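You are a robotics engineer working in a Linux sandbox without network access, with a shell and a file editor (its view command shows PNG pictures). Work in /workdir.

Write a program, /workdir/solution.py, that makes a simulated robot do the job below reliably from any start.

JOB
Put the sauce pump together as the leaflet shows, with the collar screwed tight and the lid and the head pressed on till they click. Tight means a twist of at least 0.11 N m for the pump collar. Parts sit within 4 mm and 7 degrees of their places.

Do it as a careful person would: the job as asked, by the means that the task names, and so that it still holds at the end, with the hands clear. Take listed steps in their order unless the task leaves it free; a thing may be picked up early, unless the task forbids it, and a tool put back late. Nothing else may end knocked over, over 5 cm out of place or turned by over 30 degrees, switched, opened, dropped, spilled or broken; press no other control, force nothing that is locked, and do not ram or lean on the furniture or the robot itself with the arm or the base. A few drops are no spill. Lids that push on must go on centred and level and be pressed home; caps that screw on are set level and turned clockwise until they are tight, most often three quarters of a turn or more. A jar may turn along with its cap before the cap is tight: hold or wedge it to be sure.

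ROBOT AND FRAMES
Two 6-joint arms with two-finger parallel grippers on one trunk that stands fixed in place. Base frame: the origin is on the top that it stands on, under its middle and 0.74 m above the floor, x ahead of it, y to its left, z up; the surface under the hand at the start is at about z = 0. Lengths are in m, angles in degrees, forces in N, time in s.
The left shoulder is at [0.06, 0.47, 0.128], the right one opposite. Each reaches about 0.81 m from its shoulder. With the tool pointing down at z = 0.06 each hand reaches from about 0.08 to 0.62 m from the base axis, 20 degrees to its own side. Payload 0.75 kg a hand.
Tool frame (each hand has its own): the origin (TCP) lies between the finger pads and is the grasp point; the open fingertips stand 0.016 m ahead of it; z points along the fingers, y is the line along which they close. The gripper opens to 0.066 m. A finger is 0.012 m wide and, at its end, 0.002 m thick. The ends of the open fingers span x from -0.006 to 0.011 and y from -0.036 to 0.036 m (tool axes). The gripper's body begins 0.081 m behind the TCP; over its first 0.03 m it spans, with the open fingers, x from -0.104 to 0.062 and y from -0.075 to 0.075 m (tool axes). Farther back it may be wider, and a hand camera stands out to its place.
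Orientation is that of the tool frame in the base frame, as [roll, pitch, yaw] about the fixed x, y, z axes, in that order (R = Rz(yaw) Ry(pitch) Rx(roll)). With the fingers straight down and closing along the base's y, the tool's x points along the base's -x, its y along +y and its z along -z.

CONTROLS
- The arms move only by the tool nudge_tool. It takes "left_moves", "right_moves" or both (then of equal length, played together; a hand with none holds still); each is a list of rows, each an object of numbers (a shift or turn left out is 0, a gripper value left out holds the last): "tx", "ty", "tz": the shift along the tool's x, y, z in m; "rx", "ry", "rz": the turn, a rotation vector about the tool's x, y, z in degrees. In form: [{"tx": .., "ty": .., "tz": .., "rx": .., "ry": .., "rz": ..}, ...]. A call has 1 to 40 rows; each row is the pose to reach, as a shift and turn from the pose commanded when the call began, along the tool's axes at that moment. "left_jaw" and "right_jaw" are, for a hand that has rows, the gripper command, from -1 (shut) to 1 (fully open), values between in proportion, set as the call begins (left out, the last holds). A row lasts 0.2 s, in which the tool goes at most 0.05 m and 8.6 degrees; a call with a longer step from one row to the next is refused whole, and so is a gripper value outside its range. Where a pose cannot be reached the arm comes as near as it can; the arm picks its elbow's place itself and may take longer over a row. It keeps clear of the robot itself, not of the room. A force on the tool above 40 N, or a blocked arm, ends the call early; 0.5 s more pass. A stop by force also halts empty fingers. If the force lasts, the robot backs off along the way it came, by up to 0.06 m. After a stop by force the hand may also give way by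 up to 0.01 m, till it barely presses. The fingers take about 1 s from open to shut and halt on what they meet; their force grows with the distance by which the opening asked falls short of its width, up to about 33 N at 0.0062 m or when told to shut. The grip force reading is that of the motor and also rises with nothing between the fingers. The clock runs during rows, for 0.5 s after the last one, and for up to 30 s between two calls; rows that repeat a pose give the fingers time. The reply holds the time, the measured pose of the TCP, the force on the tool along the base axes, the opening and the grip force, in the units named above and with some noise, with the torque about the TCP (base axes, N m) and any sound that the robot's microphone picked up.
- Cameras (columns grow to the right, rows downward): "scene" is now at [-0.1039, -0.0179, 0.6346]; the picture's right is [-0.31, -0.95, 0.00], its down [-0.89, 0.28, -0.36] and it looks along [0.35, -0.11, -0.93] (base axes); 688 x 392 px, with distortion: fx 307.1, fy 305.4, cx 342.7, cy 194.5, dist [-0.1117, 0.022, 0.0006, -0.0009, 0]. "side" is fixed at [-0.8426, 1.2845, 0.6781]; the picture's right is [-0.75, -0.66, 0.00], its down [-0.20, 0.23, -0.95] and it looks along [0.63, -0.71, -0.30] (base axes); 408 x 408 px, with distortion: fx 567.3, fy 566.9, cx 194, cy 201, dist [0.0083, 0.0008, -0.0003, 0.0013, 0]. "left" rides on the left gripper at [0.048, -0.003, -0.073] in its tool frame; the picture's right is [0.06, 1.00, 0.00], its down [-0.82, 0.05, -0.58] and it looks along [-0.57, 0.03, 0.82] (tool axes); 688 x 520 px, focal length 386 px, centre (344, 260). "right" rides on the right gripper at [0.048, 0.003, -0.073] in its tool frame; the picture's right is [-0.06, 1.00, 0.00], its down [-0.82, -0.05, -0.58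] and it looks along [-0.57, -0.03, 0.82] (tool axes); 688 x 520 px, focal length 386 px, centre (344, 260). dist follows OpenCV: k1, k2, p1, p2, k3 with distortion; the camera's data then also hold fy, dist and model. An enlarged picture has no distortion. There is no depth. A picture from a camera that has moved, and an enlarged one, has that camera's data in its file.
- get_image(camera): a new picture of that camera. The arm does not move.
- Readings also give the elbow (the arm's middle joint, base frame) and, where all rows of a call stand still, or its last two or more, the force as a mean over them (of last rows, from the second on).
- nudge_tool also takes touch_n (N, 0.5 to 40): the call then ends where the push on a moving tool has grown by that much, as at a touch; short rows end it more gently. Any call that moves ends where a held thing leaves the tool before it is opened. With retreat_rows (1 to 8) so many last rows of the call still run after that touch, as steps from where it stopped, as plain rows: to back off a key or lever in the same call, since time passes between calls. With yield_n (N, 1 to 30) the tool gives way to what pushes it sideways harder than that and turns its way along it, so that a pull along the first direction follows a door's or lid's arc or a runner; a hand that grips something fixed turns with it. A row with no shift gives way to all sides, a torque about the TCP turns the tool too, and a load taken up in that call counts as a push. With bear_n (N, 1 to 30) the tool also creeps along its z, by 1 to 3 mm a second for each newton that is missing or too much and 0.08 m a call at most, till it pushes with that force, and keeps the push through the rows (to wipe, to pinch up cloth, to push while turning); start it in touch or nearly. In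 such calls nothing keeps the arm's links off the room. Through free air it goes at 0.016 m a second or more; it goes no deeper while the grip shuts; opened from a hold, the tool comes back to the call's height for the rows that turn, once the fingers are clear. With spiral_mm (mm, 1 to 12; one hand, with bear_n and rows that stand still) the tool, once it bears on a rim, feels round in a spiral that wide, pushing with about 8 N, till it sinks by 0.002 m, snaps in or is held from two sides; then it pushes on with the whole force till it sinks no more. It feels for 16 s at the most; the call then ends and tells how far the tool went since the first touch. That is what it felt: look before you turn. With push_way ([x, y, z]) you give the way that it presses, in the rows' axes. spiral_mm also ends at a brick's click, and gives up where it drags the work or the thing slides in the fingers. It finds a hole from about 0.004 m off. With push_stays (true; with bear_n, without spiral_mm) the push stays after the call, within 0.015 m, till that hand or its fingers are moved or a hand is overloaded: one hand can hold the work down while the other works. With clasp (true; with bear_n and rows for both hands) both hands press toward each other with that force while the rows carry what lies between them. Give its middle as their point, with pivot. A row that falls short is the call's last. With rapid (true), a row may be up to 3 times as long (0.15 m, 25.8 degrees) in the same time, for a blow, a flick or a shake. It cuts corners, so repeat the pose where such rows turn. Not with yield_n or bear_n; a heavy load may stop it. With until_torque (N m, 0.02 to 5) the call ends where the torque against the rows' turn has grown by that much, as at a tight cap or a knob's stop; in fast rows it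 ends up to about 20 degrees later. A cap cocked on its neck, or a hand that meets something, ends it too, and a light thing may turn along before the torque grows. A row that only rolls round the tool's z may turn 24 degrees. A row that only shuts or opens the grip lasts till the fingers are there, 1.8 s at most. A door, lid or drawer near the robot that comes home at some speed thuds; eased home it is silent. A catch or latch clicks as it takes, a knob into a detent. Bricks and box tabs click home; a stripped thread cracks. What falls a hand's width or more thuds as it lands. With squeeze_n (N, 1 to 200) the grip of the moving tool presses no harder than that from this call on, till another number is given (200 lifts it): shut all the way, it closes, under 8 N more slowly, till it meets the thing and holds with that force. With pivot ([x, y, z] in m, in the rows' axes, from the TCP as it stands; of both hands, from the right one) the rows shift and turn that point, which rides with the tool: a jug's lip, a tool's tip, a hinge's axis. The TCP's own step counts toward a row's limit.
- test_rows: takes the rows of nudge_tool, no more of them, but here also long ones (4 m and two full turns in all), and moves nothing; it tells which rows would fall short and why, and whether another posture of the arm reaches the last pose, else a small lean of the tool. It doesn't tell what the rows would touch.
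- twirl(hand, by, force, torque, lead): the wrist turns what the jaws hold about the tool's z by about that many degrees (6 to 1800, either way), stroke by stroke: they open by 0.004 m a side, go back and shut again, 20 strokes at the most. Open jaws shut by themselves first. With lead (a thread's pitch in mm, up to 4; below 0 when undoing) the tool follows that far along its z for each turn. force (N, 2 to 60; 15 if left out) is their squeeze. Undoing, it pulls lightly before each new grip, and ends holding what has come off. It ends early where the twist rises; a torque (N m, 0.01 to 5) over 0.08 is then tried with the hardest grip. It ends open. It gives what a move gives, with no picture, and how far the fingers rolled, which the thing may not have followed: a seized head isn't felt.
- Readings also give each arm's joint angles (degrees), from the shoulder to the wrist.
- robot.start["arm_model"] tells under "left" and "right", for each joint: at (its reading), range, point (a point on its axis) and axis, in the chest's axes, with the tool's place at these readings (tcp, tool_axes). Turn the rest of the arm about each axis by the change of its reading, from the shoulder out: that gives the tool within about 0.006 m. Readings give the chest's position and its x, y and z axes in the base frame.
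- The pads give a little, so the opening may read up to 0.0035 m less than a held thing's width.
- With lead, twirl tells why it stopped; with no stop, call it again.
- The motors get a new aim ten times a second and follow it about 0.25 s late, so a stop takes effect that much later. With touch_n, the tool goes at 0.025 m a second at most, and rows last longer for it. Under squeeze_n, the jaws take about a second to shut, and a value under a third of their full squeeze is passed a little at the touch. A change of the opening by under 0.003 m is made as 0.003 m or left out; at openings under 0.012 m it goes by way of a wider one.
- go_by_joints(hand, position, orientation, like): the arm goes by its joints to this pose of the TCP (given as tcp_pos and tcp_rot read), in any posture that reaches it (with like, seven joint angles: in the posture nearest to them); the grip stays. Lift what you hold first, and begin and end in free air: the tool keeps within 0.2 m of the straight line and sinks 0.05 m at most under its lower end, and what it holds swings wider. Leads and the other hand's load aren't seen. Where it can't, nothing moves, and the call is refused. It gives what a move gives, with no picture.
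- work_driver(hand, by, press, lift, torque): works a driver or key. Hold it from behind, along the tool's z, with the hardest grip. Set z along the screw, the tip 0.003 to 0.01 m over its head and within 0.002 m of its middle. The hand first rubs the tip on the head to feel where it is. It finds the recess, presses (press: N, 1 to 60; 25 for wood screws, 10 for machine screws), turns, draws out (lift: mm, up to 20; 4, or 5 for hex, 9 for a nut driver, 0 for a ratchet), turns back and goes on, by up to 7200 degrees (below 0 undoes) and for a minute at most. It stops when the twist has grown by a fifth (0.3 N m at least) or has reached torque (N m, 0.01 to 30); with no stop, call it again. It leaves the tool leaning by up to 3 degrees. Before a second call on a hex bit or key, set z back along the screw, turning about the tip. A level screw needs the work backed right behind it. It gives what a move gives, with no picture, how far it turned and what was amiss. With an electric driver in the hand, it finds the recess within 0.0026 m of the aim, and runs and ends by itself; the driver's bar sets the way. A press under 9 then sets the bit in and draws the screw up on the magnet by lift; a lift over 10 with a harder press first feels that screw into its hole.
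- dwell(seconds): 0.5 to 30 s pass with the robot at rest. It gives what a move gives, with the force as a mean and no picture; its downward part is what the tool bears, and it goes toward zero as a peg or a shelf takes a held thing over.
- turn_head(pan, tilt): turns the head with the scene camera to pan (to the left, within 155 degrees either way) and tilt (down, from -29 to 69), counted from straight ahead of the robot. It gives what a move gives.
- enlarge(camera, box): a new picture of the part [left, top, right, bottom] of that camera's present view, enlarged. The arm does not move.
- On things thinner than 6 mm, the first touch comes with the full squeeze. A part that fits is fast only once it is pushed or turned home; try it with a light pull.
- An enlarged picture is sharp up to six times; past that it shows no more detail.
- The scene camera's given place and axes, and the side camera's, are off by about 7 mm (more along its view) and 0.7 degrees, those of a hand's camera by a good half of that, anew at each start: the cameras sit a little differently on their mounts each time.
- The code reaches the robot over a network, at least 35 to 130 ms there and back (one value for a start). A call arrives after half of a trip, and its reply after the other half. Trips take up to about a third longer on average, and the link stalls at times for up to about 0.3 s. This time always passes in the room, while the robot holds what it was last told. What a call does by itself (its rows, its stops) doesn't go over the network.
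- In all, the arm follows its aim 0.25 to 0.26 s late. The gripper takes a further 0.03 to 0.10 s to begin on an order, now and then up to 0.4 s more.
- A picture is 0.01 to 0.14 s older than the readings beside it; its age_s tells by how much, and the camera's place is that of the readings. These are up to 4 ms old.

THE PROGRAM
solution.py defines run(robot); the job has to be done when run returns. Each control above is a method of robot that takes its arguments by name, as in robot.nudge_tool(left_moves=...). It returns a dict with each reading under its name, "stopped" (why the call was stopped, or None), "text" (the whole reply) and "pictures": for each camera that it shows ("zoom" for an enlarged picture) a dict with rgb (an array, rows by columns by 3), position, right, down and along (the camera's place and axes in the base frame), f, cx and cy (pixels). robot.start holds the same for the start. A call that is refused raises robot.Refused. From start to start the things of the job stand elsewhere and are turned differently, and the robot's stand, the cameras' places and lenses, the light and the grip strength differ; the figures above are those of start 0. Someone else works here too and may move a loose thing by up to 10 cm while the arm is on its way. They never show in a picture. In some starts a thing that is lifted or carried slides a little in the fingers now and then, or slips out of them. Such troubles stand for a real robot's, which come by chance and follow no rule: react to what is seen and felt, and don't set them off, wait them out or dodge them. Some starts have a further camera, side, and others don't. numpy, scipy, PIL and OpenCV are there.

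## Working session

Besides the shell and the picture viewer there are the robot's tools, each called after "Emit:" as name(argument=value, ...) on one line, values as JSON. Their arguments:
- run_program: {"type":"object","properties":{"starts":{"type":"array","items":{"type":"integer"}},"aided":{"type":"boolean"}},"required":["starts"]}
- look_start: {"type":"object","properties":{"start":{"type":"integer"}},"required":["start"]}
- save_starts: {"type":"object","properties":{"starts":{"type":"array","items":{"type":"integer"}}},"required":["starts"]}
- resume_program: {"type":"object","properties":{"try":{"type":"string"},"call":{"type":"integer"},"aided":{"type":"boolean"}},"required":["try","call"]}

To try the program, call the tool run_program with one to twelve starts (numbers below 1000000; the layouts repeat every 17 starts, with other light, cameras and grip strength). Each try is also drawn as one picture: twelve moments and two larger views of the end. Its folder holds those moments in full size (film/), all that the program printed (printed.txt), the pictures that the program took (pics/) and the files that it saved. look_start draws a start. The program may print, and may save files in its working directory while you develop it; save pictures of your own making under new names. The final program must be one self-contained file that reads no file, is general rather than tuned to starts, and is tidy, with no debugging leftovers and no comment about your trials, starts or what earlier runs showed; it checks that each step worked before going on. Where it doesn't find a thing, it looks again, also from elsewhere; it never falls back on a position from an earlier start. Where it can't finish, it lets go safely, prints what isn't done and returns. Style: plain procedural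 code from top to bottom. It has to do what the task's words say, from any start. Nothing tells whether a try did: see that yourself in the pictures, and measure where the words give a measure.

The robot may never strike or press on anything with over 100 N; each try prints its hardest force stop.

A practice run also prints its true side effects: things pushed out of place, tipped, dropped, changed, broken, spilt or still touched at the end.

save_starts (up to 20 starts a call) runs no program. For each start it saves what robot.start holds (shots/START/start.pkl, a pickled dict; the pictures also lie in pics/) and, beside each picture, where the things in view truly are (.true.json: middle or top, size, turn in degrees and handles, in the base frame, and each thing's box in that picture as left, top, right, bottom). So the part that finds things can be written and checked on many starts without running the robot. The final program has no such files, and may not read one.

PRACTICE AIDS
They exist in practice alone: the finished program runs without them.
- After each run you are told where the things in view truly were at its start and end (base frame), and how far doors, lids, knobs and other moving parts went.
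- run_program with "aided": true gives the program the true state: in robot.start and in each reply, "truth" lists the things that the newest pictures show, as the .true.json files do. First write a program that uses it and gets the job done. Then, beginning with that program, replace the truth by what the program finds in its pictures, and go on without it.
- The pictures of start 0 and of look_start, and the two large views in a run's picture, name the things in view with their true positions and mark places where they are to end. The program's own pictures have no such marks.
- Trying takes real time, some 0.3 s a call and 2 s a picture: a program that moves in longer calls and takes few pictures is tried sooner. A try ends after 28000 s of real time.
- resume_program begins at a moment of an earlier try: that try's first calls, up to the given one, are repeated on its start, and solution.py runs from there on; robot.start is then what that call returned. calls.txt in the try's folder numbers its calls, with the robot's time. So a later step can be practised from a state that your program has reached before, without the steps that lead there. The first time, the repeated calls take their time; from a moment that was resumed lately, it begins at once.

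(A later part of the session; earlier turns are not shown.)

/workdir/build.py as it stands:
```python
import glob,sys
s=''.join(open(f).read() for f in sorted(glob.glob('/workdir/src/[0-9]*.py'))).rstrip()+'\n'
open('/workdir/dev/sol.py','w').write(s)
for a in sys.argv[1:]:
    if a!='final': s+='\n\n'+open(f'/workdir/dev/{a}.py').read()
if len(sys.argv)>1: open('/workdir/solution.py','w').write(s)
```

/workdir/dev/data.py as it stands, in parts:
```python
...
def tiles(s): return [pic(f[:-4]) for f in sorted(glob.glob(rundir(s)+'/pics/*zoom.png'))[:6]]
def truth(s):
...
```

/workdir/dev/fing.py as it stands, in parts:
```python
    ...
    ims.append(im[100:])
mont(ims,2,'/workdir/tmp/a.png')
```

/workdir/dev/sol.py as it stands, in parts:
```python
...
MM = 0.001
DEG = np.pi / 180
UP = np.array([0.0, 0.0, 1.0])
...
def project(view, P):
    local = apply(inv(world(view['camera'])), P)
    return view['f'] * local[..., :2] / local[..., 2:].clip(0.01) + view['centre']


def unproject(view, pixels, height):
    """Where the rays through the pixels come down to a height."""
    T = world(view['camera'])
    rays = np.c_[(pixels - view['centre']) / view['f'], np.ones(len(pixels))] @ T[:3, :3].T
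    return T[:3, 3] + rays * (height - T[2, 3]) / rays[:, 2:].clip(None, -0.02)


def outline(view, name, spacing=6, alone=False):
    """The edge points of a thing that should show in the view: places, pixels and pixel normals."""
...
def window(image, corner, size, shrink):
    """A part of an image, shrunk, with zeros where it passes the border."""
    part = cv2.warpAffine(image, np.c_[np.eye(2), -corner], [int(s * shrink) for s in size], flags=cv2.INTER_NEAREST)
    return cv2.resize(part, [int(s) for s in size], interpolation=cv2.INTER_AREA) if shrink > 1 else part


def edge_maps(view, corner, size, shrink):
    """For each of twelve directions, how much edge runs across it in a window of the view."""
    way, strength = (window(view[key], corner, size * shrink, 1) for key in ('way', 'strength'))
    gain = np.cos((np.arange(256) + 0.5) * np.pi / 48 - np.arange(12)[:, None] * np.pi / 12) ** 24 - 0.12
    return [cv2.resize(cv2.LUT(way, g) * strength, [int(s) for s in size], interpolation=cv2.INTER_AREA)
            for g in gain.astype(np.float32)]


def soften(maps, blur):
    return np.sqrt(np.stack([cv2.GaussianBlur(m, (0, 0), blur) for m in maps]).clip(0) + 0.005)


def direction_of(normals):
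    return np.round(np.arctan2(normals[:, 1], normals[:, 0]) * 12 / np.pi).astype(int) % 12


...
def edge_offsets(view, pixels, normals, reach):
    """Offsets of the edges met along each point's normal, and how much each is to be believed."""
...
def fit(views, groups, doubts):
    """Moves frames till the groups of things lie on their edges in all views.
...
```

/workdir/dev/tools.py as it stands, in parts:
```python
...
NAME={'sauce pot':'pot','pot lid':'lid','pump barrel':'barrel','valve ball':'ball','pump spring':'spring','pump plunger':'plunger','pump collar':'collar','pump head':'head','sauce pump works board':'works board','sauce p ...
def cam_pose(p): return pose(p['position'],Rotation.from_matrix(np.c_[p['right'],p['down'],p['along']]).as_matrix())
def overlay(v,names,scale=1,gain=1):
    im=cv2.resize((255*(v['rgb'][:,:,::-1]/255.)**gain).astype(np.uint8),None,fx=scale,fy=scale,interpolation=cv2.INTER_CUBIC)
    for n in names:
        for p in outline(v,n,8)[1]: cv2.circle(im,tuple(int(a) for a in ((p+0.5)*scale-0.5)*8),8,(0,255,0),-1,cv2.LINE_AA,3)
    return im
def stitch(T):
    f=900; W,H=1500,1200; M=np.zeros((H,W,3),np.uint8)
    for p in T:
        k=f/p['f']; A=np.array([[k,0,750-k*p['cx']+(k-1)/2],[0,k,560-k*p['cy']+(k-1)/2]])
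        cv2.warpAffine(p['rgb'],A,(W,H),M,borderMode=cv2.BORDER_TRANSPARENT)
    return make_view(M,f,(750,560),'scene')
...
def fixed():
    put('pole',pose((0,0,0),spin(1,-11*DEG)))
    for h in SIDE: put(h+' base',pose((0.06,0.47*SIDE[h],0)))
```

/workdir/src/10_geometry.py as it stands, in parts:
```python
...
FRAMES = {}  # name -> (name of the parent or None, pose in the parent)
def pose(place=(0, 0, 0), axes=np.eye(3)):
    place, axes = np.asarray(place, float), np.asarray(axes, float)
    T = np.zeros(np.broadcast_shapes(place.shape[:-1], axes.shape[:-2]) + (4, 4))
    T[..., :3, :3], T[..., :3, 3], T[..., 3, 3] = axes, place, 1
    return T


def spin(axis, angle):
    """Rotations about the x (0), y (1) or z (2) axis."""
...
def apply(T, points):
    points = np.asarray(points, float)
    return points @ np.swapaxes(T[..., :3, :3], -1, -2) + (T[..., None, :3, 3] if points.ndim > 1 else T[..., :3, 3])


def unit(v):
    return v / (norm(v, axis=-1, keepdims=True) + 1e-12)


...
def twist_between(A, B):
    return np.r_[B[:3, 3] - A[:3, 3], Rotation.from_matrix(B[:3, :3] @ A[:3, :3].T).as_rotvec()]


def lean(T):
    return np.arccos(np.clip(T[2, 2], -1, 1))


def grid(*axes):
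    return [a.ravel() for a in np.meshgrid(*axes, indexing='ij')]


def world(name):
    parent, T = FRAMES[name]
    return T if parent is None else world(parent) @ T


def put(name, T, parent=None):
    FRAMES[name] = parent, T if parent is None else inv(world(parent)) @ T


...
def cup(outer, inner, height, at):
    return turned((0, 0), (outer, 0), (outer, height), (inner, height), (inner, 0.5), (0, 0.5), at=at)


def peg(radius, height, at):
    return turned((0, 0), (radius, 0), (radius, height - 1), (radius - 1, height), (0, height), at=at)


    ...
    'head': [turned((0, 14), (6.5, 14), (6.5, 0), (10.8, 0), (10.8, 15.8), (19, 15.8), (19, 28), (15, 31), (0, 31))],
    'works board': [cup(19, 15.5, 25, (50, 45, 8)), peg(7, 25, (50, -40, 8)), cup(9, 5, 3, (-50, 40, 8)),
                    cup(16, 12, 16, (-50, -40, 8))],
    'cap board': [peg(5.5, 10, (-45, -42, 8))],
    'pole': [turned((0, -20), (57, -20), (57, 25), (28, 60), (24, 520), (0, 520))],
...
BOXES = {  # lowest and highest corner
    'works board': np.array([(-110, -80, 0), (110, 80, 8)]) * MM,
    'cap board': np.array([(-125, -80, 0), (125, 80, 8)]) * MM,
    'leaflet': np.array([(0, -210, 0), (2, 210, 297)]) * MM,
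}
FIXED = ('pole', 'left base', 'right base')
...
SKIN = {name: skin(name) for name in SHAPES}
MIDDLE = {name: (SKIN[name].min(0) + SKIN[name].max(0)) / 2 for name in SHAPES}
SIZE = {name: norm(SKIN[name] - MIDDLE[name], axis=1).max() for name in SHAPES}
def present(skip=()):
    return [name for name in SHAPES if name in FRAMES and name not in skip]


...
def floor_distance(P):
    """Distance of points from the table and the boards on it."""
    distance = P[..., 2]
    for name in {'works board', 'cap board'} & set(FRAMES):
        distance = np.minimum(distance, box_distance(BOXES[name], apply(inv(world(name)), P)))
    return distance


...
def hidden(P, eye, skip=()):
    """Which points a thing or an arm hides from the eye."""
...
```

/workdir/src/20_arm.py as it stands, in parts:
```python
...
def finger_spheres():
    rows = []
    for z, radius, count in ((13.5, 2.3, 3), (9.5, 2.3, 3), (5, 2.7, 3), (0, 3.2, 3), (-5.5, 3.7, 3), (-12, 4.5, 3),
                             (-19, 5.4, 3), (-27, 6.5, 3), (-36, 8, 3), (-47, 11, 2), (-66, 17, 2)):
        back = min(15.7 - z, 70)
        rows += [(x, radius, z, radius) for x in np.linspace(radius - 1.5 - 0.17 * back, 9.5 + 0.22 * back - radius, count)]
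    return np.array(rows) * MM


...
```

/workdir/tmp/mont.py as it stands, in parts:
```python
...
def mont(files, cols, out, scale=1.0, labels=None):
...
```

View /workdir/tmp/b.png

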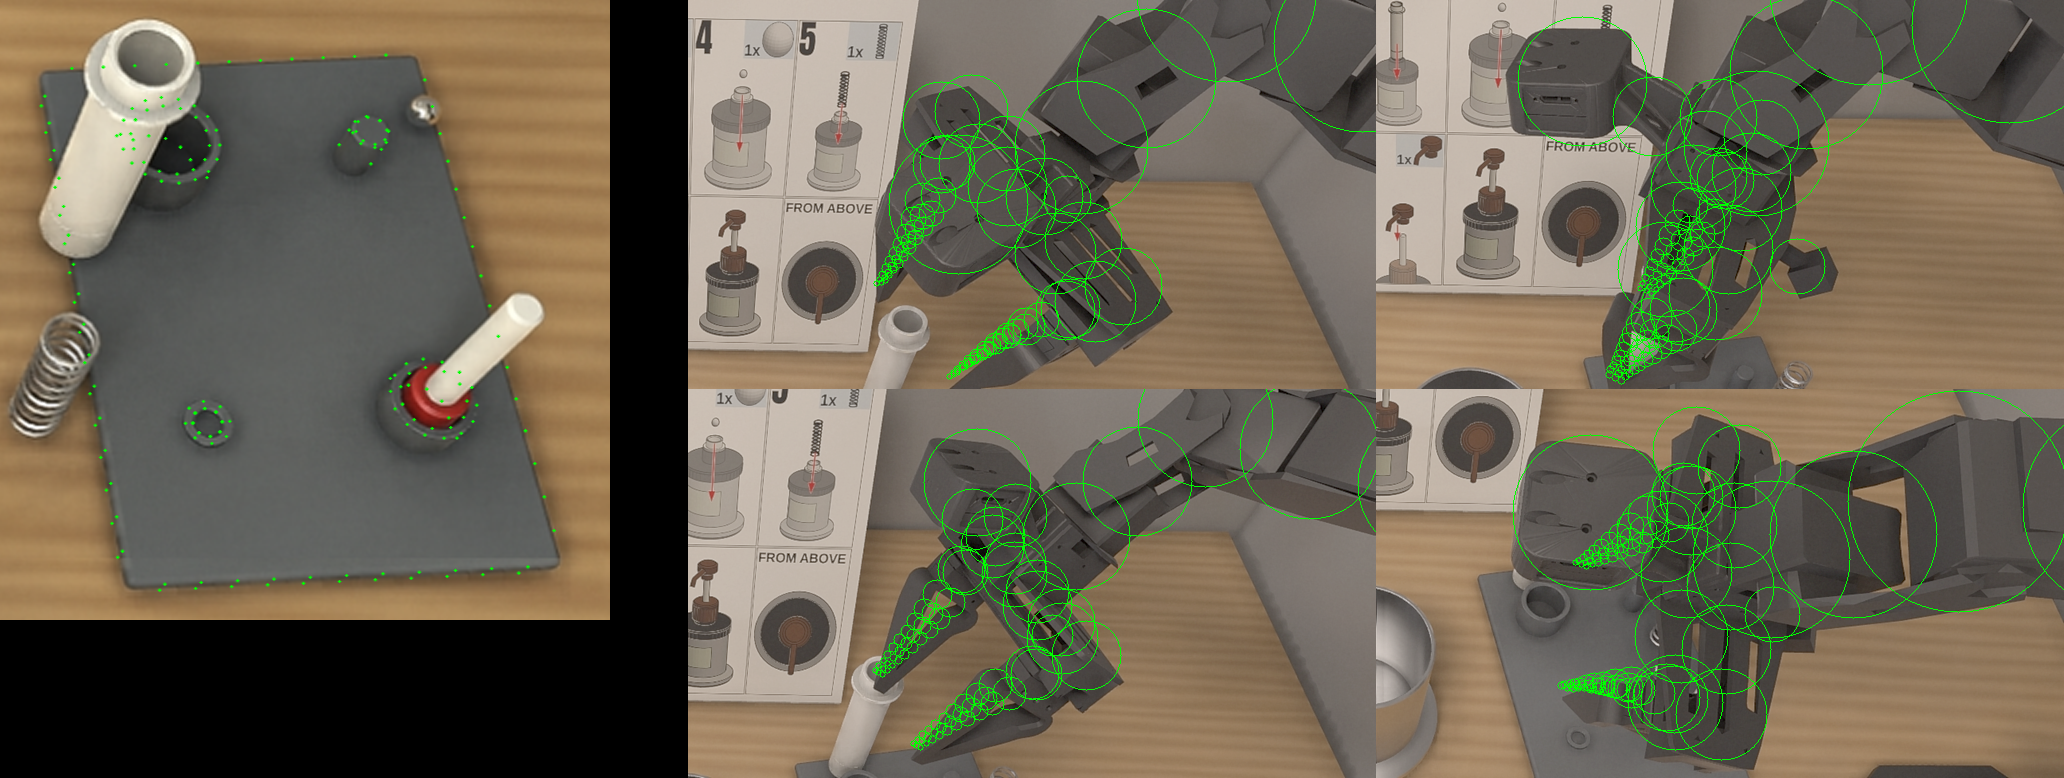

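```bash
cd /workdir; python3 - <<'EOF'
s=open('src/10_geometry.py').read()
s=s.replace("""[cup(19, 15.5, 25, (50, 45, 8)), peg(7, 25, (50, -40, 8)), cup(9, 5, 3, (-50, 40, 8)),
                    cup(16, 12, 16, (-50, -40, 8))]""","""[cup(19.5, 15.5, 25, (60, 40, 8)), peg(7, 25, (60, -40, 8)), cup(8.5, 5.5, 2, (-50, 40, 8)),
                    cup(15.7, 12.2, 18, (-50, -40, 8))]""").replace("peg(5.5, 10,","peg(5.3, 10,")
open('src/10_geometry.py','w').write(s)
s=open('src/20_arm.py').read()
s=s.replace("(-36, 8, 3), (-47, 11, 2), (-66, 17, 2)","(-36, 8.5, 3), (-48, 12, 3), (-66, 17, 2)").replace("radius - 1.5 - 0.17 * back, 9.5 + 0.22 * back - radius","radius - 1.5 - 0.22 * back, 9.5 + 0.25 * back - radius")
open('src/20_arm.py','w').write(s)
EOF
cat > src/40_find.py <<'EOF'
# ---------------------------------------------------------------- finding things

COLOUR = {'leaflet': 'white', 'works board': 'grey', 'cap board': 'grey', 'pot': 'steel', 'lid': 'black',
          'collar': 'brown', 'head': 'brown', 'barrel': 'white', 'plunger': 'red', 'spring': 'glint', 'ball': 'glint'}
FLAT = ('leaflet', 'works board', 'cap board', 'pot')
WALL = 0.61


def ramp(value, zero, one):
    return np.clip((value - zero) / (one - zero), 0, 1)


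def colour_maps(view):
    """How well each pixel suits each colour, judged against the wood of the table around it."""
    if 'colours' not in view:
        red, green, blue = cv2.split(np.log(cv2.GaussianBlur(view['rgb'], (0, 0), 1.0).astype(np.float32) + 8))
        warm, yellow = red - green, green - blue
        wood = (warm > 0.1) & (yellow > 0.2) & (green > np.log(50))
        wood[0, 0] = True
        warm, yellow = warm - np.median(warm[wood]), yellow - np.median(yellow[wood])
        wood = (wood & (np.abs(warm) < 0.09) & (np.abs(yellow) < 0.12)).astype(np.float32)
        total, weight = (cv2.GaussianBlur(cv2.resize(m, (64, 48), interpolation=cv2.INTER_AREA), (0, 0), 3)
                         for m in (green * wood, wood))
        light = green - cv2.resize((total + 1e-3 * total.mean()) / (weight + 1e-3 * weight.mean() + 1e-12), view['size'])
        plain = ramp(warm + yellow, -0.2, -0.4)
        corners = cv2.cornerMinEigenVal(green, 5)
        view['colours'] = dict(
            white=plain * ramp(light, -0.15, 0.15), steel=plain, black=plain * ramp(light, -0.6, -0.9),
            grey=plain * ramp(light, 0.15, -0.05) * ramp(light, -1.0, -0.7), red=ramp(warm, 0.35, 0.6),
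            brown=ramp(warm, 0.02, 0.12) * ramp(warm, 0.6, 0.4) * ramp(light, -0.2, -0.45),
            glint=ramp(np.sqrt(corners.clip(0)), 0.008, 0.03))
    return view['colours']


def resting_axes(name):
    """The ways in which a thing can lie or stand."""
    yaw, flip = spin(2, np.arange(0, 360, 12) * DEG), spin(1, np.array([0, np.pi]))
    side = yaw @ spin(1, np.pi / 2)
    return {'leaflet': spin(2, np.arange(-16, 17, 4) * DEG) @ spin(1, 30 * DEG),
            'works board': spin(2, np.arange(0, 360, 5) * DEG), 'cap board': spin(2, np.arange(0, 360, 5) * DEG),
            'pot': flip[:1], 'ball': flip[:1], 'lid': flip, 'spring': [flip[0], *side[:15]],
            'collar': [*flip, *side[::2], *yaw[::5] @ spin(1, 14 * DEG)],
            'barrel': [flip[0], *side, *yaw[::2] @ spin(1, 70 * DEG)], 'plunger': [flip[0], *side],
            'head': [*yaw, *yaw @ flip[1], *side @ spin(2, 78 * DEG), *side @ spin(2, -78 * DEG)]}[name]


def rest_on_ray(view, name, axes, pixel):
    """The pose of a thing that rests on the table or a board with its middle seen at the pixel."""
    points = (SKIN[name] - MIDDLE[name]) @ axes.T
    height = 0.008 * (name == 'leaflet') - points[:, 2].min()
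    place = unproject(view, pixel[None], height + 0.008)[0]
    if name in FLAT or floor_distance(place * [1, 1, 0] + 0.009 * UP) > 0.002:
        place = unproject(view, pixel[None], height)[0]
    return pose(place - axes @ MIDDLE[name], axes)


def open_ground(view, name):
    """Where the view shows table that no known thing covers, on a coarse grid of pixels."""
    pixels = np.c_[tuple(grid(*[np.arange(2, n, 5) for n in view['size']]))]
    P = unproject(view, pixels, 0.0095)
    free = (np.abs(P[:, 1]) < WALL - 0.03) & (P[:, 0] > -0.2) & (P[:, 0] < (0.7 if 'leaflet' in FRAMES else 1.5))
    free[free] = ~hidden(P[free], world(view['camera'])[:3, 3], [name])
    if name in BOXES:
        free &= floor_distance(P) > 0.005
    free = cv2.erode(free.reshape(len(np.unique(pixels[:, 0])), -1).T.astype(np.float32), np.ones((3, 3)))
    return cv2.resize(free, view['size'], interpolation=cv2.INTER_NEAREST)


def colour_peaks(view, name, colour, count):
    """The pixels around which there is most of the colour, and the size of the thing there in pixels."""
    T = world(view['camera'])
    blur = min(SIZE[name], 0.011 if name == 'plunger' else 1) * view['f'] / T[2, 3] / 2.5
    shrink = max(1, int(blur / 2))
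    amount = cv2.GaussianBlur(window(colour, np.zeros(2), view['size'] // shrink, shrink), (0, 0), blur / shrink)
    rows, columns = np.nonzero((amount == cv2.dilate(amount, np.ones((9, 9)))) & (amount > max(0.03, 0.2 * amount.max())))
    pixels = (np.c_[columns, rows][np.argsort(-amount[rows, columns])[:count]] + 0.5) * shrink
    return zip(pixels, SIZE[name] * view['f'] / (apply(inv(T), unproject(view, pixels, 0.02))[:, 2]))


def guesses(view, name, colour):
    """Scored poses from sliding the outline, in every resting way, about each peak of the colour."""
    found = []
    for peak, radius in colour_peaks(view, name, colour, 8 if name == 'ball' else 4):
        shrink, reach = max(2, int(radius / 16)), 16
        half = int(1.6 * radius / shrink) + reach + 2
        corner, size = (peak - half * shrink).astype(int), np.array([2 * half] * 2)
        maps = np.concatenate([soften(edge_maps(view, corner, size, shrink), 0.8), [window(colour, corner, size, shrink)]])
        slides = np.lib.stride_tricks.sliding_window_view(maps, (2 * reach + 1,) * 2, (1, 2))

        def mean_over(planes, pixels):
            column, row = (((pixels - corner) / shrink).astype(int) - reach).clip(0, slides.shape[1] - 1).T
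            return slides[planes, row, column].mean(0)

        for axes in resting_axes(name):
            put(name, rest_on_ray(view, name, axes, peak))
            _, pixels, normals = outline(view, name, radius / 10, alone=True)
            if len(pixels) > 10:
                inside = project(view, apply(world(name), MIDDLE[name] + 0.8 * (SKIN[name] - MIDDLE[name])))
                score = 2 * mean_over(direction_of(normals), pixels) + mean_over(12, inside)
                offset = (np.array(np.unravel_index(score.argmax(), score.shape))[::-1] - reach) * shrink
                found.append((score.max(), rest_on_ray(view, name, axes, peak + offset)))
    return [T for _, T in sorted(found, key=lambda guess: -guess[0])]


def likeness(view, name, quality):
    """The share of edges found, marked down where the colour is wrong."""
    column, row = project(view, apply(world(name), MIDDLE[name] + 0.7 * (SKIN[name] - MIDDLE[name]))).astype(int).clip(
        0, view['size'] - 1).T
    return np.nan_to_num(quality) * ramp(colour_maps(view)[COLOUR[name]][row, column].mean(), -0.2, 0.3)


def best_fit(view, name, poses, doubt):
    """Fits a thing from each of the poses and keeps the best; gives its likeness."""
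    results = [(0, pose())]
    for T in poses:
        put(name, T)
        results.append((likeness(view, name, fit([view], [[name]], {name: doubt})[0, 0]), world(name)))
    score, T = max(results, key=lambda result: result[0])
    put(name, T)
    return score


def find(view, name):
    """Searches the whole view for a thing. It stays among the frames if it is found."""
    FRAMES.pop(name, None)
    colour = colour_maps(view)[COLOUR[name]] * open_ground(view, name)
    doubt = ((6, 6, 1), (0, 0, 2.5)) if name in FLAT else ((3, 3, 2), 0) if name == 'ball' else (3, 6)
    score = best_fit(view, name, guesses(view, name, colour)[:6], doubt)
    if name == 'spring' and score:
        score = best_fit(view, name, world(name) @ pose(axes=spin(2, np.arange(8) * np.pi / 4)), (2, 4))
    view['score'] = score
    if score < 0.25:
        del FRAMES[name]
    return name in FRAMES


EOF
python3 build.py; cat > dev/t3.py <<'EOF'
from tools import *
import time
def true_pose_err(n,t):
    T=world(n); c=apply(T,{'head':np.array([0.0245,0,0.0155])}.get(n,MIDDLE[n])); return (c-t['centre'])*1000, np.degrees(lean(T))
ims=[]
for s in map(int,sys.argv[1:]):
    FRAMES.clear(); T=tiles(s); tr={NAME[k]:v for k,v in truth(s).items() if k in NAME}
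    put('scene',cam_pose(T[0])); v=stitch(T); fixed(); out=[]; t0=time.time(); off=0
    for n in COLOUR:
        ok=find(v,n)
        if n=='pot' and ok:
            fl=[m for m in FLAT[1:] if m in FRAMES]
            fit([v],[fl],{'scene':((0,0,10),(0.7,0.7,0)),**{m:((8,8,0),(0,0,1)) for m in fl}})
            off=true_pose_err('pot',tr['pot'])[0]*[1,1,0]
        if not ok: out.append('%s MISSING %.2f'%(n,v['score'])); continue
        e,l=true_pose_err(n,tr[n]); e=e-off; l0=tr[n]['tilt']
        bad=(norm(e[:2])>(40 if n in BOXES else 7) or abs(e[2])>5 or min(abs(l-l0),abs(180-l-l0) if n=='spring' else 99)>5) and n!='leaflet'
        out.append('%s %.2f'%(n[:3],v['score'])+(' BAD %s %.0f/%d'%(e.round(),l,l0) if bad else ''))
    print(s,'%.0fs'%(time.time()-t0),' '.join(out),flush=True)
    cv2.imwrite(f'/workdir/tmp/f{s}.png',overlay(v,present(FIXED))[350:1000,280:1300])
EOF
cd dev; export OMP_NUM_THREADS=1 OPENBLAS_NUM_THREADS=1; (python3 t3.py 0 1 2 3 4 5 6 7 8 > ../tmp/o1 2>&1 & python3 t3.py 9 10 11 12 13 14 15 16 > ../tmp/o2 2>&1; wait); cat ../tmp/o1 ../tmp/o2
```

```text
0 4s lea 0.81 wor 0.60 BAD [ -2.   7. -17.] 0/0 cap 0.61 BAD [-6.  7. -6.] 0/0 pot 0.69 lid 0.70 col 0.74 BAD [-6. -1.  7.] 0/0 hea 0.64 bar 0.73 BAD [ 6. -2. -6.] 0/0 plu 0.53 BAD [ 6. -5. -8.] 1/0 spr 0.42 bal 0.63 BAD [-47. 129.  -1.] 0/0
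1 4s lea 0.62 wor 0.64 BAD [-15.   1. -14.] 0/0 cap 0.64 BAD [-13.   4.  -6.] 0/0 pot 0.65 lid 0.66 col 0.63 hea 0.69 BAD [ 4.  3. -7.] 1/0 bar 0.71 plunger MISSING 0.00 spr 0.43 bal 0.58 BAD [ 11. -62.  -8.] 0/0
2 3s lea 0.93 wor 0.59 BAD [  2.  -6. -11.] 0/0 cap 0.61 BAD [ 2. -5. -5.] 0/0 pot 0.60 lid 0.73 col 0.72 hea 0.69 bar 0.62 BAD [-383.  548.  -30.] 63/0 plunger MISSING 0.00 spr 0.45 bal 0.29 BAD [-278.  437.   -8.] 0/0
3 4s lea 0.80 wor 0.65 BAD [  9.   0. -15.] 0/0 cap 0.75 BAD [11.  2. -6.] 0/0 pot 0.29 lid MISSING 0.02 col 0.26 BAD [-125.  -81.   -4.] 11/0 hea 0.62 BAD [ -58. -201.    3.] 176/180 bar 0.27 BAD [-168. -177.   29.] 62/88 plu 0.58 BAD [ -54. -206.   -7.] 1/0 spr 0.39 BAD [ -58. -202.   -2.] 90/90 bal 0.54 BAD [ -56. -204.   -9.] 0/0
4 3s lea 0.68 wor 0.50 BAD [  4.   6. -11.] 0/0 cap 0.52 pot MISSING 0.04 lid MISSING 0.02 col 0.42 BAD [-4. 10.  7.] 12/14 head MISSING 0.00 bar 0.69 BAD [3. 7. 4.] 73/72 plunger MISSING 0.00 spr 0.46 BAD [3. 8. 4.] 88/90 bal 0.34 BAD [129. 353.  -9.] 0/0
5 3s lea 0.79 wor 0.62 BAD [ -6.  -5. -14.] 0/0 cap 0.68 pot MISSING 0.24 lid MISSING 0.06 col 0.71 BAD [-9. -5.  6.] 1/0 hea 0.79 bar 0.28 BAD [-500.  505.  -54.] 91/0 plunger MISSING 0.00 spr 0.53 bal 0.65 BAD [ 66. -95.  -9.] 0/0
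6 4s lea 0.43 wor 0.63 BAD [ -9.  -6. -15.] 0/0 cap 0.71 BAD [-8. -4. -8.] 0/0 pot 0.25 lid MISSING 0.04 col 0.76 BAD [ -16. -159.   -1.] 17/17 hea 0.75 BAD [ -15. -159.   -7.] 1/0 bar 0.71 BAD [ -11. -165.   -7.] 1/0 plunger MISSING 0.00 spr 0.42 BAD [   5. -181.  -31.] 75/0 bal 0.90 BAD [ 41. -63.  -9.] 0/0
7 4s lea 0.61 wor 0.60 BAD [  7.   6. -11.] 0/0 cap 0.55 pot 0.65 lid 0.73 col 0.72 BAD [-2. -0.  8.] 13/13 hea 0.72 bar 0.37 BAD [206. 328.   5.] 88/88 plunger MISSING 0.15 spr 0.45 bal 0.61 BAD [296. 410.  -9.] 0/0
8 3s lea 0.36 wor 0.47 BAD [ -2.  16. -13.] 0/0 cap 0.54 BAD [-3. 13. -5.] 0/0 pot MISSING 0.23 lid MISSING 0.04 col 0.74 BAD [ 0. 15. -7.] 11/13 hea 0.78 BAD [-2. 12. -2.] 1/0 bar 0.71 BAD [-1. 19. -2.] 1/0 plu 0.53 BAD [ 1. 17.  1.] 2/0 spr 0.51 BAD [-1. 15. -0.] 90/90 bal 0.39 BAD [ 71. 428.  -6.] 0/0
9 4s lea 0.42 wor 0.54 BAD [ -6.   9. -14.] 0/0 cap 0.63 pot 0.26 lid MISSING 0.09 col 0.69 BAD [ -74. -195.    8.] 1/0 hea 0.79 BAD [ -72. -193.    0.] 1/0 bar 0.72 BAD [ -75. -195.    2.] 90/88 plu 0.53 BAD [ -72. -197.    1.] 1/0 spr 0.53 BAD [ -71. -198.   -1.] 3/0 bal 0.46 BAD [-27. 137.   0.] 0/0
10 4s lea 0.54 wor 0.54 BAD [  6.   7. -14.] 0/0 cap 0.61 BAD [ 1.  2. -7.] 0/0 pot MISSING 0.24 lid MISSING 0.12 col 0.67 hea 0.63 bar 0.68 BAD [ 7.  9. -1.] 1/0 plu 0.52 BAD [8. 7. 2.] 3/0 spr 0.51 BAD [ 7.  6. -1.] 1/0 bal 0.41 BAD [ 85. 505.  -8.] 0/0
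11 4s lea 0.71 wor 0.61 BAD [-12. -14. -10.] 0/0 cap 0.69 BAD [ -4. -10.  -6.] 0/0 pot MISSING 0.19 lid MISSING 0.04 col 0.77 BAD [ -6. -11.   8.] 1/0 hea 0.79 BAD [-6. -8.  1.] 179/180 bar 0.72 BAD [ -7. -16.   1.] 1/0 plunger MISSING 0.00 spr 0.46 BAD [ -8. -14.  -1.] 91/90 bal 0.32 BAD [161. 131.  -8.] 0/0
12 4s lea 0.70 wor 0.46 BAD [  1.   4. -14.] 0/0 cap 0.57 pot 0.43 lid 0.74 col 0.70 hea 0.77 bar 0.73 BAD [-506.  535.  -31.] 63/0 plu 0.57 BAD [ 7. -5. -8.] 1/0 spr 0.51 BAD [ 1.  0. -5.] 7/0 bal 0.35 BAD [199. 303.  -0.] 0/0
13 4s lea 0.76 wor 0.39 BAD [  5.   3. -15.] 0/0 cap 0.49 pot 0.50 lid MISSING 0.20 col 0.70 hea 0.78 bar 0.74 BAD [ 4. -1. -6.] 0/0 plu 0.54 BAD [ 6. -5. -8.] 1/0 spr 0.49 bal 0.91 BAD [-132.  107.   -9.] 0/0
14 3s lea 0.39 wor 0.60 BAD [ -2.   0. -13.] 0/0 cap 0.54 pot MISSING 0.12 lid MISSING 0.03 col 0.34 BAD [-112.   32.   -1.] 92/0 hea 0.56 BAD [-4. 12. -2.] 2/14 bar 0.73 plunger MISSING 0.00 spr 0.42 bal 0.74 BAD [235. -52.  -1.] 0/14
15 4s lea 0.47 wor 0.60 BAD [ -3. -12. -13.] 0/0 cap 0.66 BAD [ -3. -11.  -6.] 0/0 pot 0.28 lid MISSING 0.05 col 0.77 BAD [ -61. -180.    4.] 11/11 hea 0.77 BAD [ -60. -180.    1.] 180/180 bar 0.73 BAD [ -60. -182.    1.] 0/0 plu 0.54 BAD [ -60. -183.    1.] 2/0 spr 0.51 BAD [ -62. -181.    1.] 0/0 bal 0.33 BAD [ -58. -185.   -0.] 0/0
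16 4s lea 0.78 wor 0.56 BAD [  7.  -8. -12.] 0/0 cap 0.54 BAD [ 5. -9. -6.] 0/0 pot MISSING 0.06 lid MISSING 0.03 col 0.76 BAD [ 5. -6. -3.] 12/13 hea 0.74 BAD [ 1. -8.  6.] 1/2 bar 0.29 BAD [-60.  95. -51.] 87/0 plunger MISSING 0.00 spr 0.45 BAD [ 10. -12.  -0.] 92/90 bal 0.38 BAD [  7. -10.  -1.] 0/0
```

```bash
cd /workdir/dev; cat > t4.py <<'EOF'
from tools import *
ims=[]
for s in map(int,sys.argv[1:]):
    FRAMES.clear(); T=tiles(s); put('scene',cam_pose(T[0])); v=stitch(T); c=colour_maps(v)
    a=np.dstack([c['grey'],c['white'],c['black']]); b=np.dstack([c['red'],c['glint'],c['brown']])
    for x in (v['rgb'][:,:,::-1],(a*255).astype(np.uint8),(b*255).astype(np.uint8)): ims.append(cv2.resize(x[330:950,250:1300],None,fx=0.55,fy=0.55,interpolation=cv2.INTER_AREA))
mont(ims,3,'/workdir/tmp/a.png')
EOF
python3 t4.py 2 4 9 12
```

```text
(no output)
```

View /workdir/tmp/a.png

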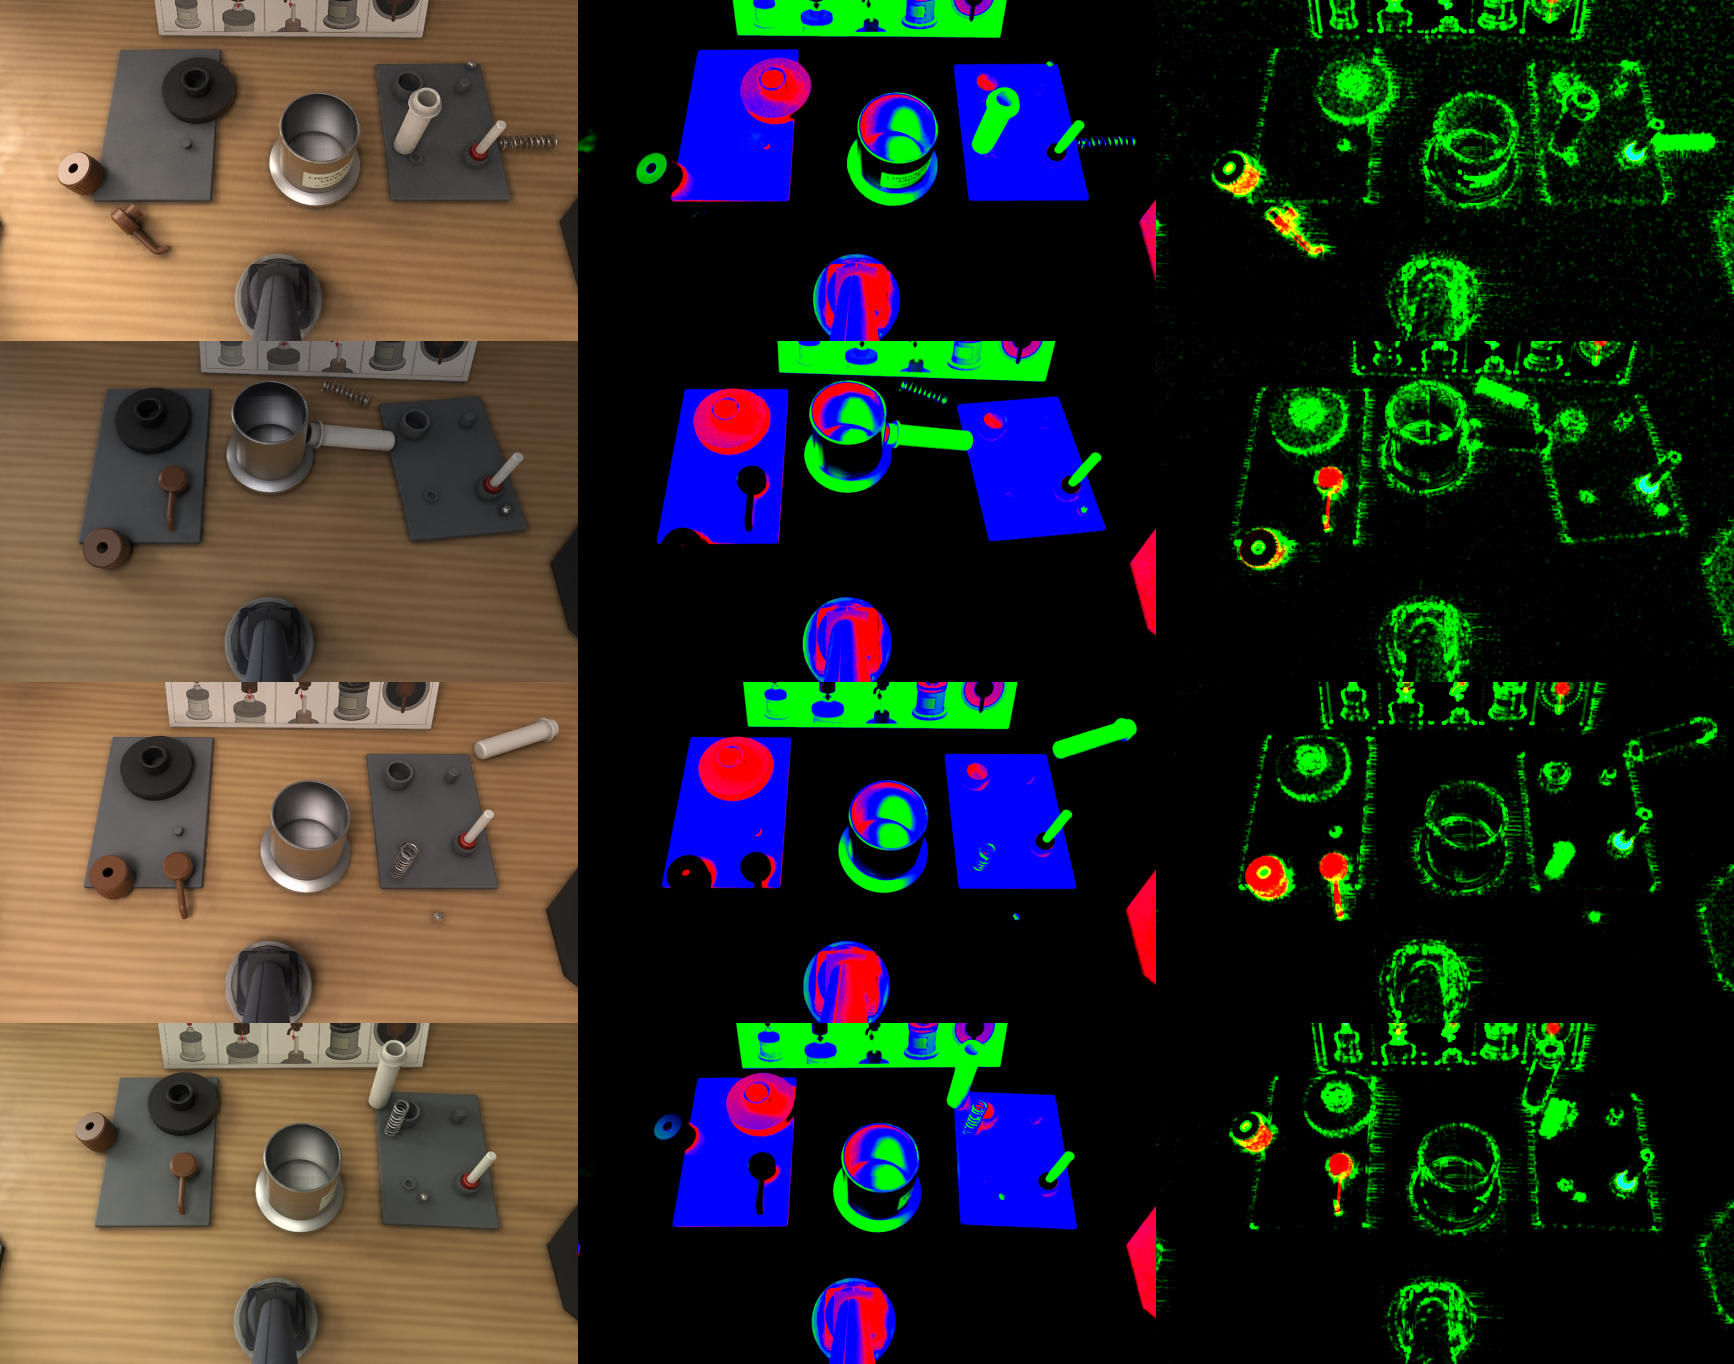

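```bash
cd /workdir/dev; cat > t5.py <<'EOF'
from tools import *
V=[];ims=[]
for s in range(17):
    FRAMES.clear(); T=tiles(s); tr={NAME[k]:v for k,v in truth(s).items() if k in NAME}
    put('scene',cam_pose(T[0])); v=stitch(T)
    for n in ('pot','works board','cap board'): put(n,pose([*tr[n]['centre'][:2],0],spin(2,(tr[n]['yaw']+90)*DEG)))
    q=fit([v],[['pot','works board','cap board']],{'scene':(9,0.7)})
    q=fit([v],[['pot'],['works board'],['cap board']],{'scene':(3,0.3),**{n:((0.4,0.4,0),(0,0,0.4)) for n in ('pot','works board','cap board')}})
    V.append((v,dict(FRAMES)))
    print(s,twist_between(cam_pose(T[0]),world('scene'))*[1e3,1e3,1e3,57,57,57],end=' ')
    g=cv2.cvtColor(v['smooth'],cv2.COLOR_RGB2GRAY); c=np.sqrt(cv2.cornerMinEigenVal(g,5).clip(0)); u=project(v,np.array(tr['ball']['centre'])).astype(int)
    vals=[]
    for P in [np.array(tr['ball']['centre']),np.array(tr['spring']['centre']),apply(world('cap board'),[-0.045,-0.042,0.018]),apply(world('works board'),[0.06,-0.04,0.033]),apply(world('works board'),[-0.05,0.04,0.01]),apply(world('works board'),[-0.11,0.08,0.008])]:
        u=project(v,P).astype(int); vals.append(c[u[1]-6:u[1]+7,u[0]-6:u[0]+7].mean())
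    print(np.array(vals),np.median(c[400:900,400:1200]).round(2))
    u=project(v,np.array(tr['ball']['centre'])).astype(int); ims.append(cv2.resize(v['rgb'][u[1]-25:u[1]+25,u[0]-25:u[0]+25,::-1],None,fx=3,fy=3,interpolation=cv2.INTER_CUBIC))
    if s==13: u=project(v,np.zeros(3)).astype(int); ims.append(v['rgb'][u[1]-90:u[1]+60,u[0]-75:u[0]+75,::-1])
mont(ims,9,'/workdir/tmp/a.png')
a=np.radians(np.linspace(-110,110,80)); res=[]
for r in np.arange(50,60,0.5):
  for z in range(0,14,2):
    sc=0
    for v,F in V:
        FRAMES.update(F); P=np.c_[r*np.cos(a),r*np.sin(a),a*0+z]*MM; p=project(v,P); n=unit(project(v,P*[1.01,1.01,1])-p); at,w=edge_offsets(v,p,n,3); sc+=(w*np.exp(-0.5*(at/0.8)**2)).max(1).mean()/17
    res.append((round(sc,2),r,z))
print([tuple(map(float,x)) for x in sorted(res)[-5:]])
EOF
python3 t5.py
```

```text
0 [ 2.4   1.5   3.51 -0.47 -0.09 -0.56] [2.34 3.18 0.5  1.17 1.9  1.51] 0.33
1 [ 6.78  1.59 -6.92 -0.34 -0.79  0.13] [8.78 5.61 2.32 0.85 1.87 1.32] 0.32
2 [-0.54 -4.49 -1.77  0.78  0.06  0.17] [8.65 4.57 2.5  1.12 1.89 1.76] 0.56
3 [-7.7   2.81  2.71 -0.35  0.22  0.1 ] [9.88 5.41 2.31 0.79 1.75 1.31] 0.32
4 [  3.6   -1.44 -11.82  -0.46   0.02  -0.4 ] [11.48  6.05  0.59  0.87  1.83  1.66] 0.38
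5 [ 1.72 -1.99 -0.29  0.44 -0.36  0.22] [10.45  7.11  1.26  1.65  5.15  2.04] 0.3
6 [ 4.13  4.54 -1.79  0.02 -0.46  0.09] [11.55  5.66  2.67  1.23  1.99  1.69] 0.54
7 [ 0.95 -4.96 -1.66 -0.11  0.64 -0.03] [10.52  4.3   3.55  1.18  2.26  2.07] 0.63
8 [ 0.29 -2.87 10.48 -0.69  0.27 -0.6 ] [13.59  3.85  2.62  1.84  2.33  1.55] 0.27
9 [-4.16 -4.42  2.39 -0.31 -0.49  0.11] [6.33 5.97 2.81 0.88 4.85 2.06] 0.32
10 [-6.85 -1.22 12.62  0.11  0.21 -0.76] [9.04 6.78 3.16 1.54 2.18 1.9 ] 0.64
11 [ 1.89  2.09 -8.93  0.4  -0.67  1.06] [10.24  6.23  2.63  1.06  1.86  2.37] 0.28
12 [ 0.15 -2.79 19.72  0.39  0.67 -0.3 ] [9.51 7.32 0.5  0.8  2.51 1.59] 0.27
13 [-9.68  1.41 14.11  0.29 -0.05 -0.39] [9.47 5.55 3.39 0.87 2.53 1.81] 0.31
14 [ 7.2   6.12 -9.6  -0.81  0.1   0.02] [9.16 4.03 2.3  0.79 1.97 1.93] 0.42
15 [ 2.43  6.5  -0.21  0.31 -0.05  0.2 ] [9.9  3.83 3.13 1.39 2.05 1.66] 0.68
16 [-5.46 -3.12  1.32  0.87  0.06  0.13] [8.78 6.98 3.18 1.08 2.35 1.99] 0.52
[(0.34, 52.0, 10.0), (0.34, 53.0, 4.0), (0.35, 51.5, 10.0), (0.35, 52.0, 8.0), (0.35, 52.5, 6.0)]
```

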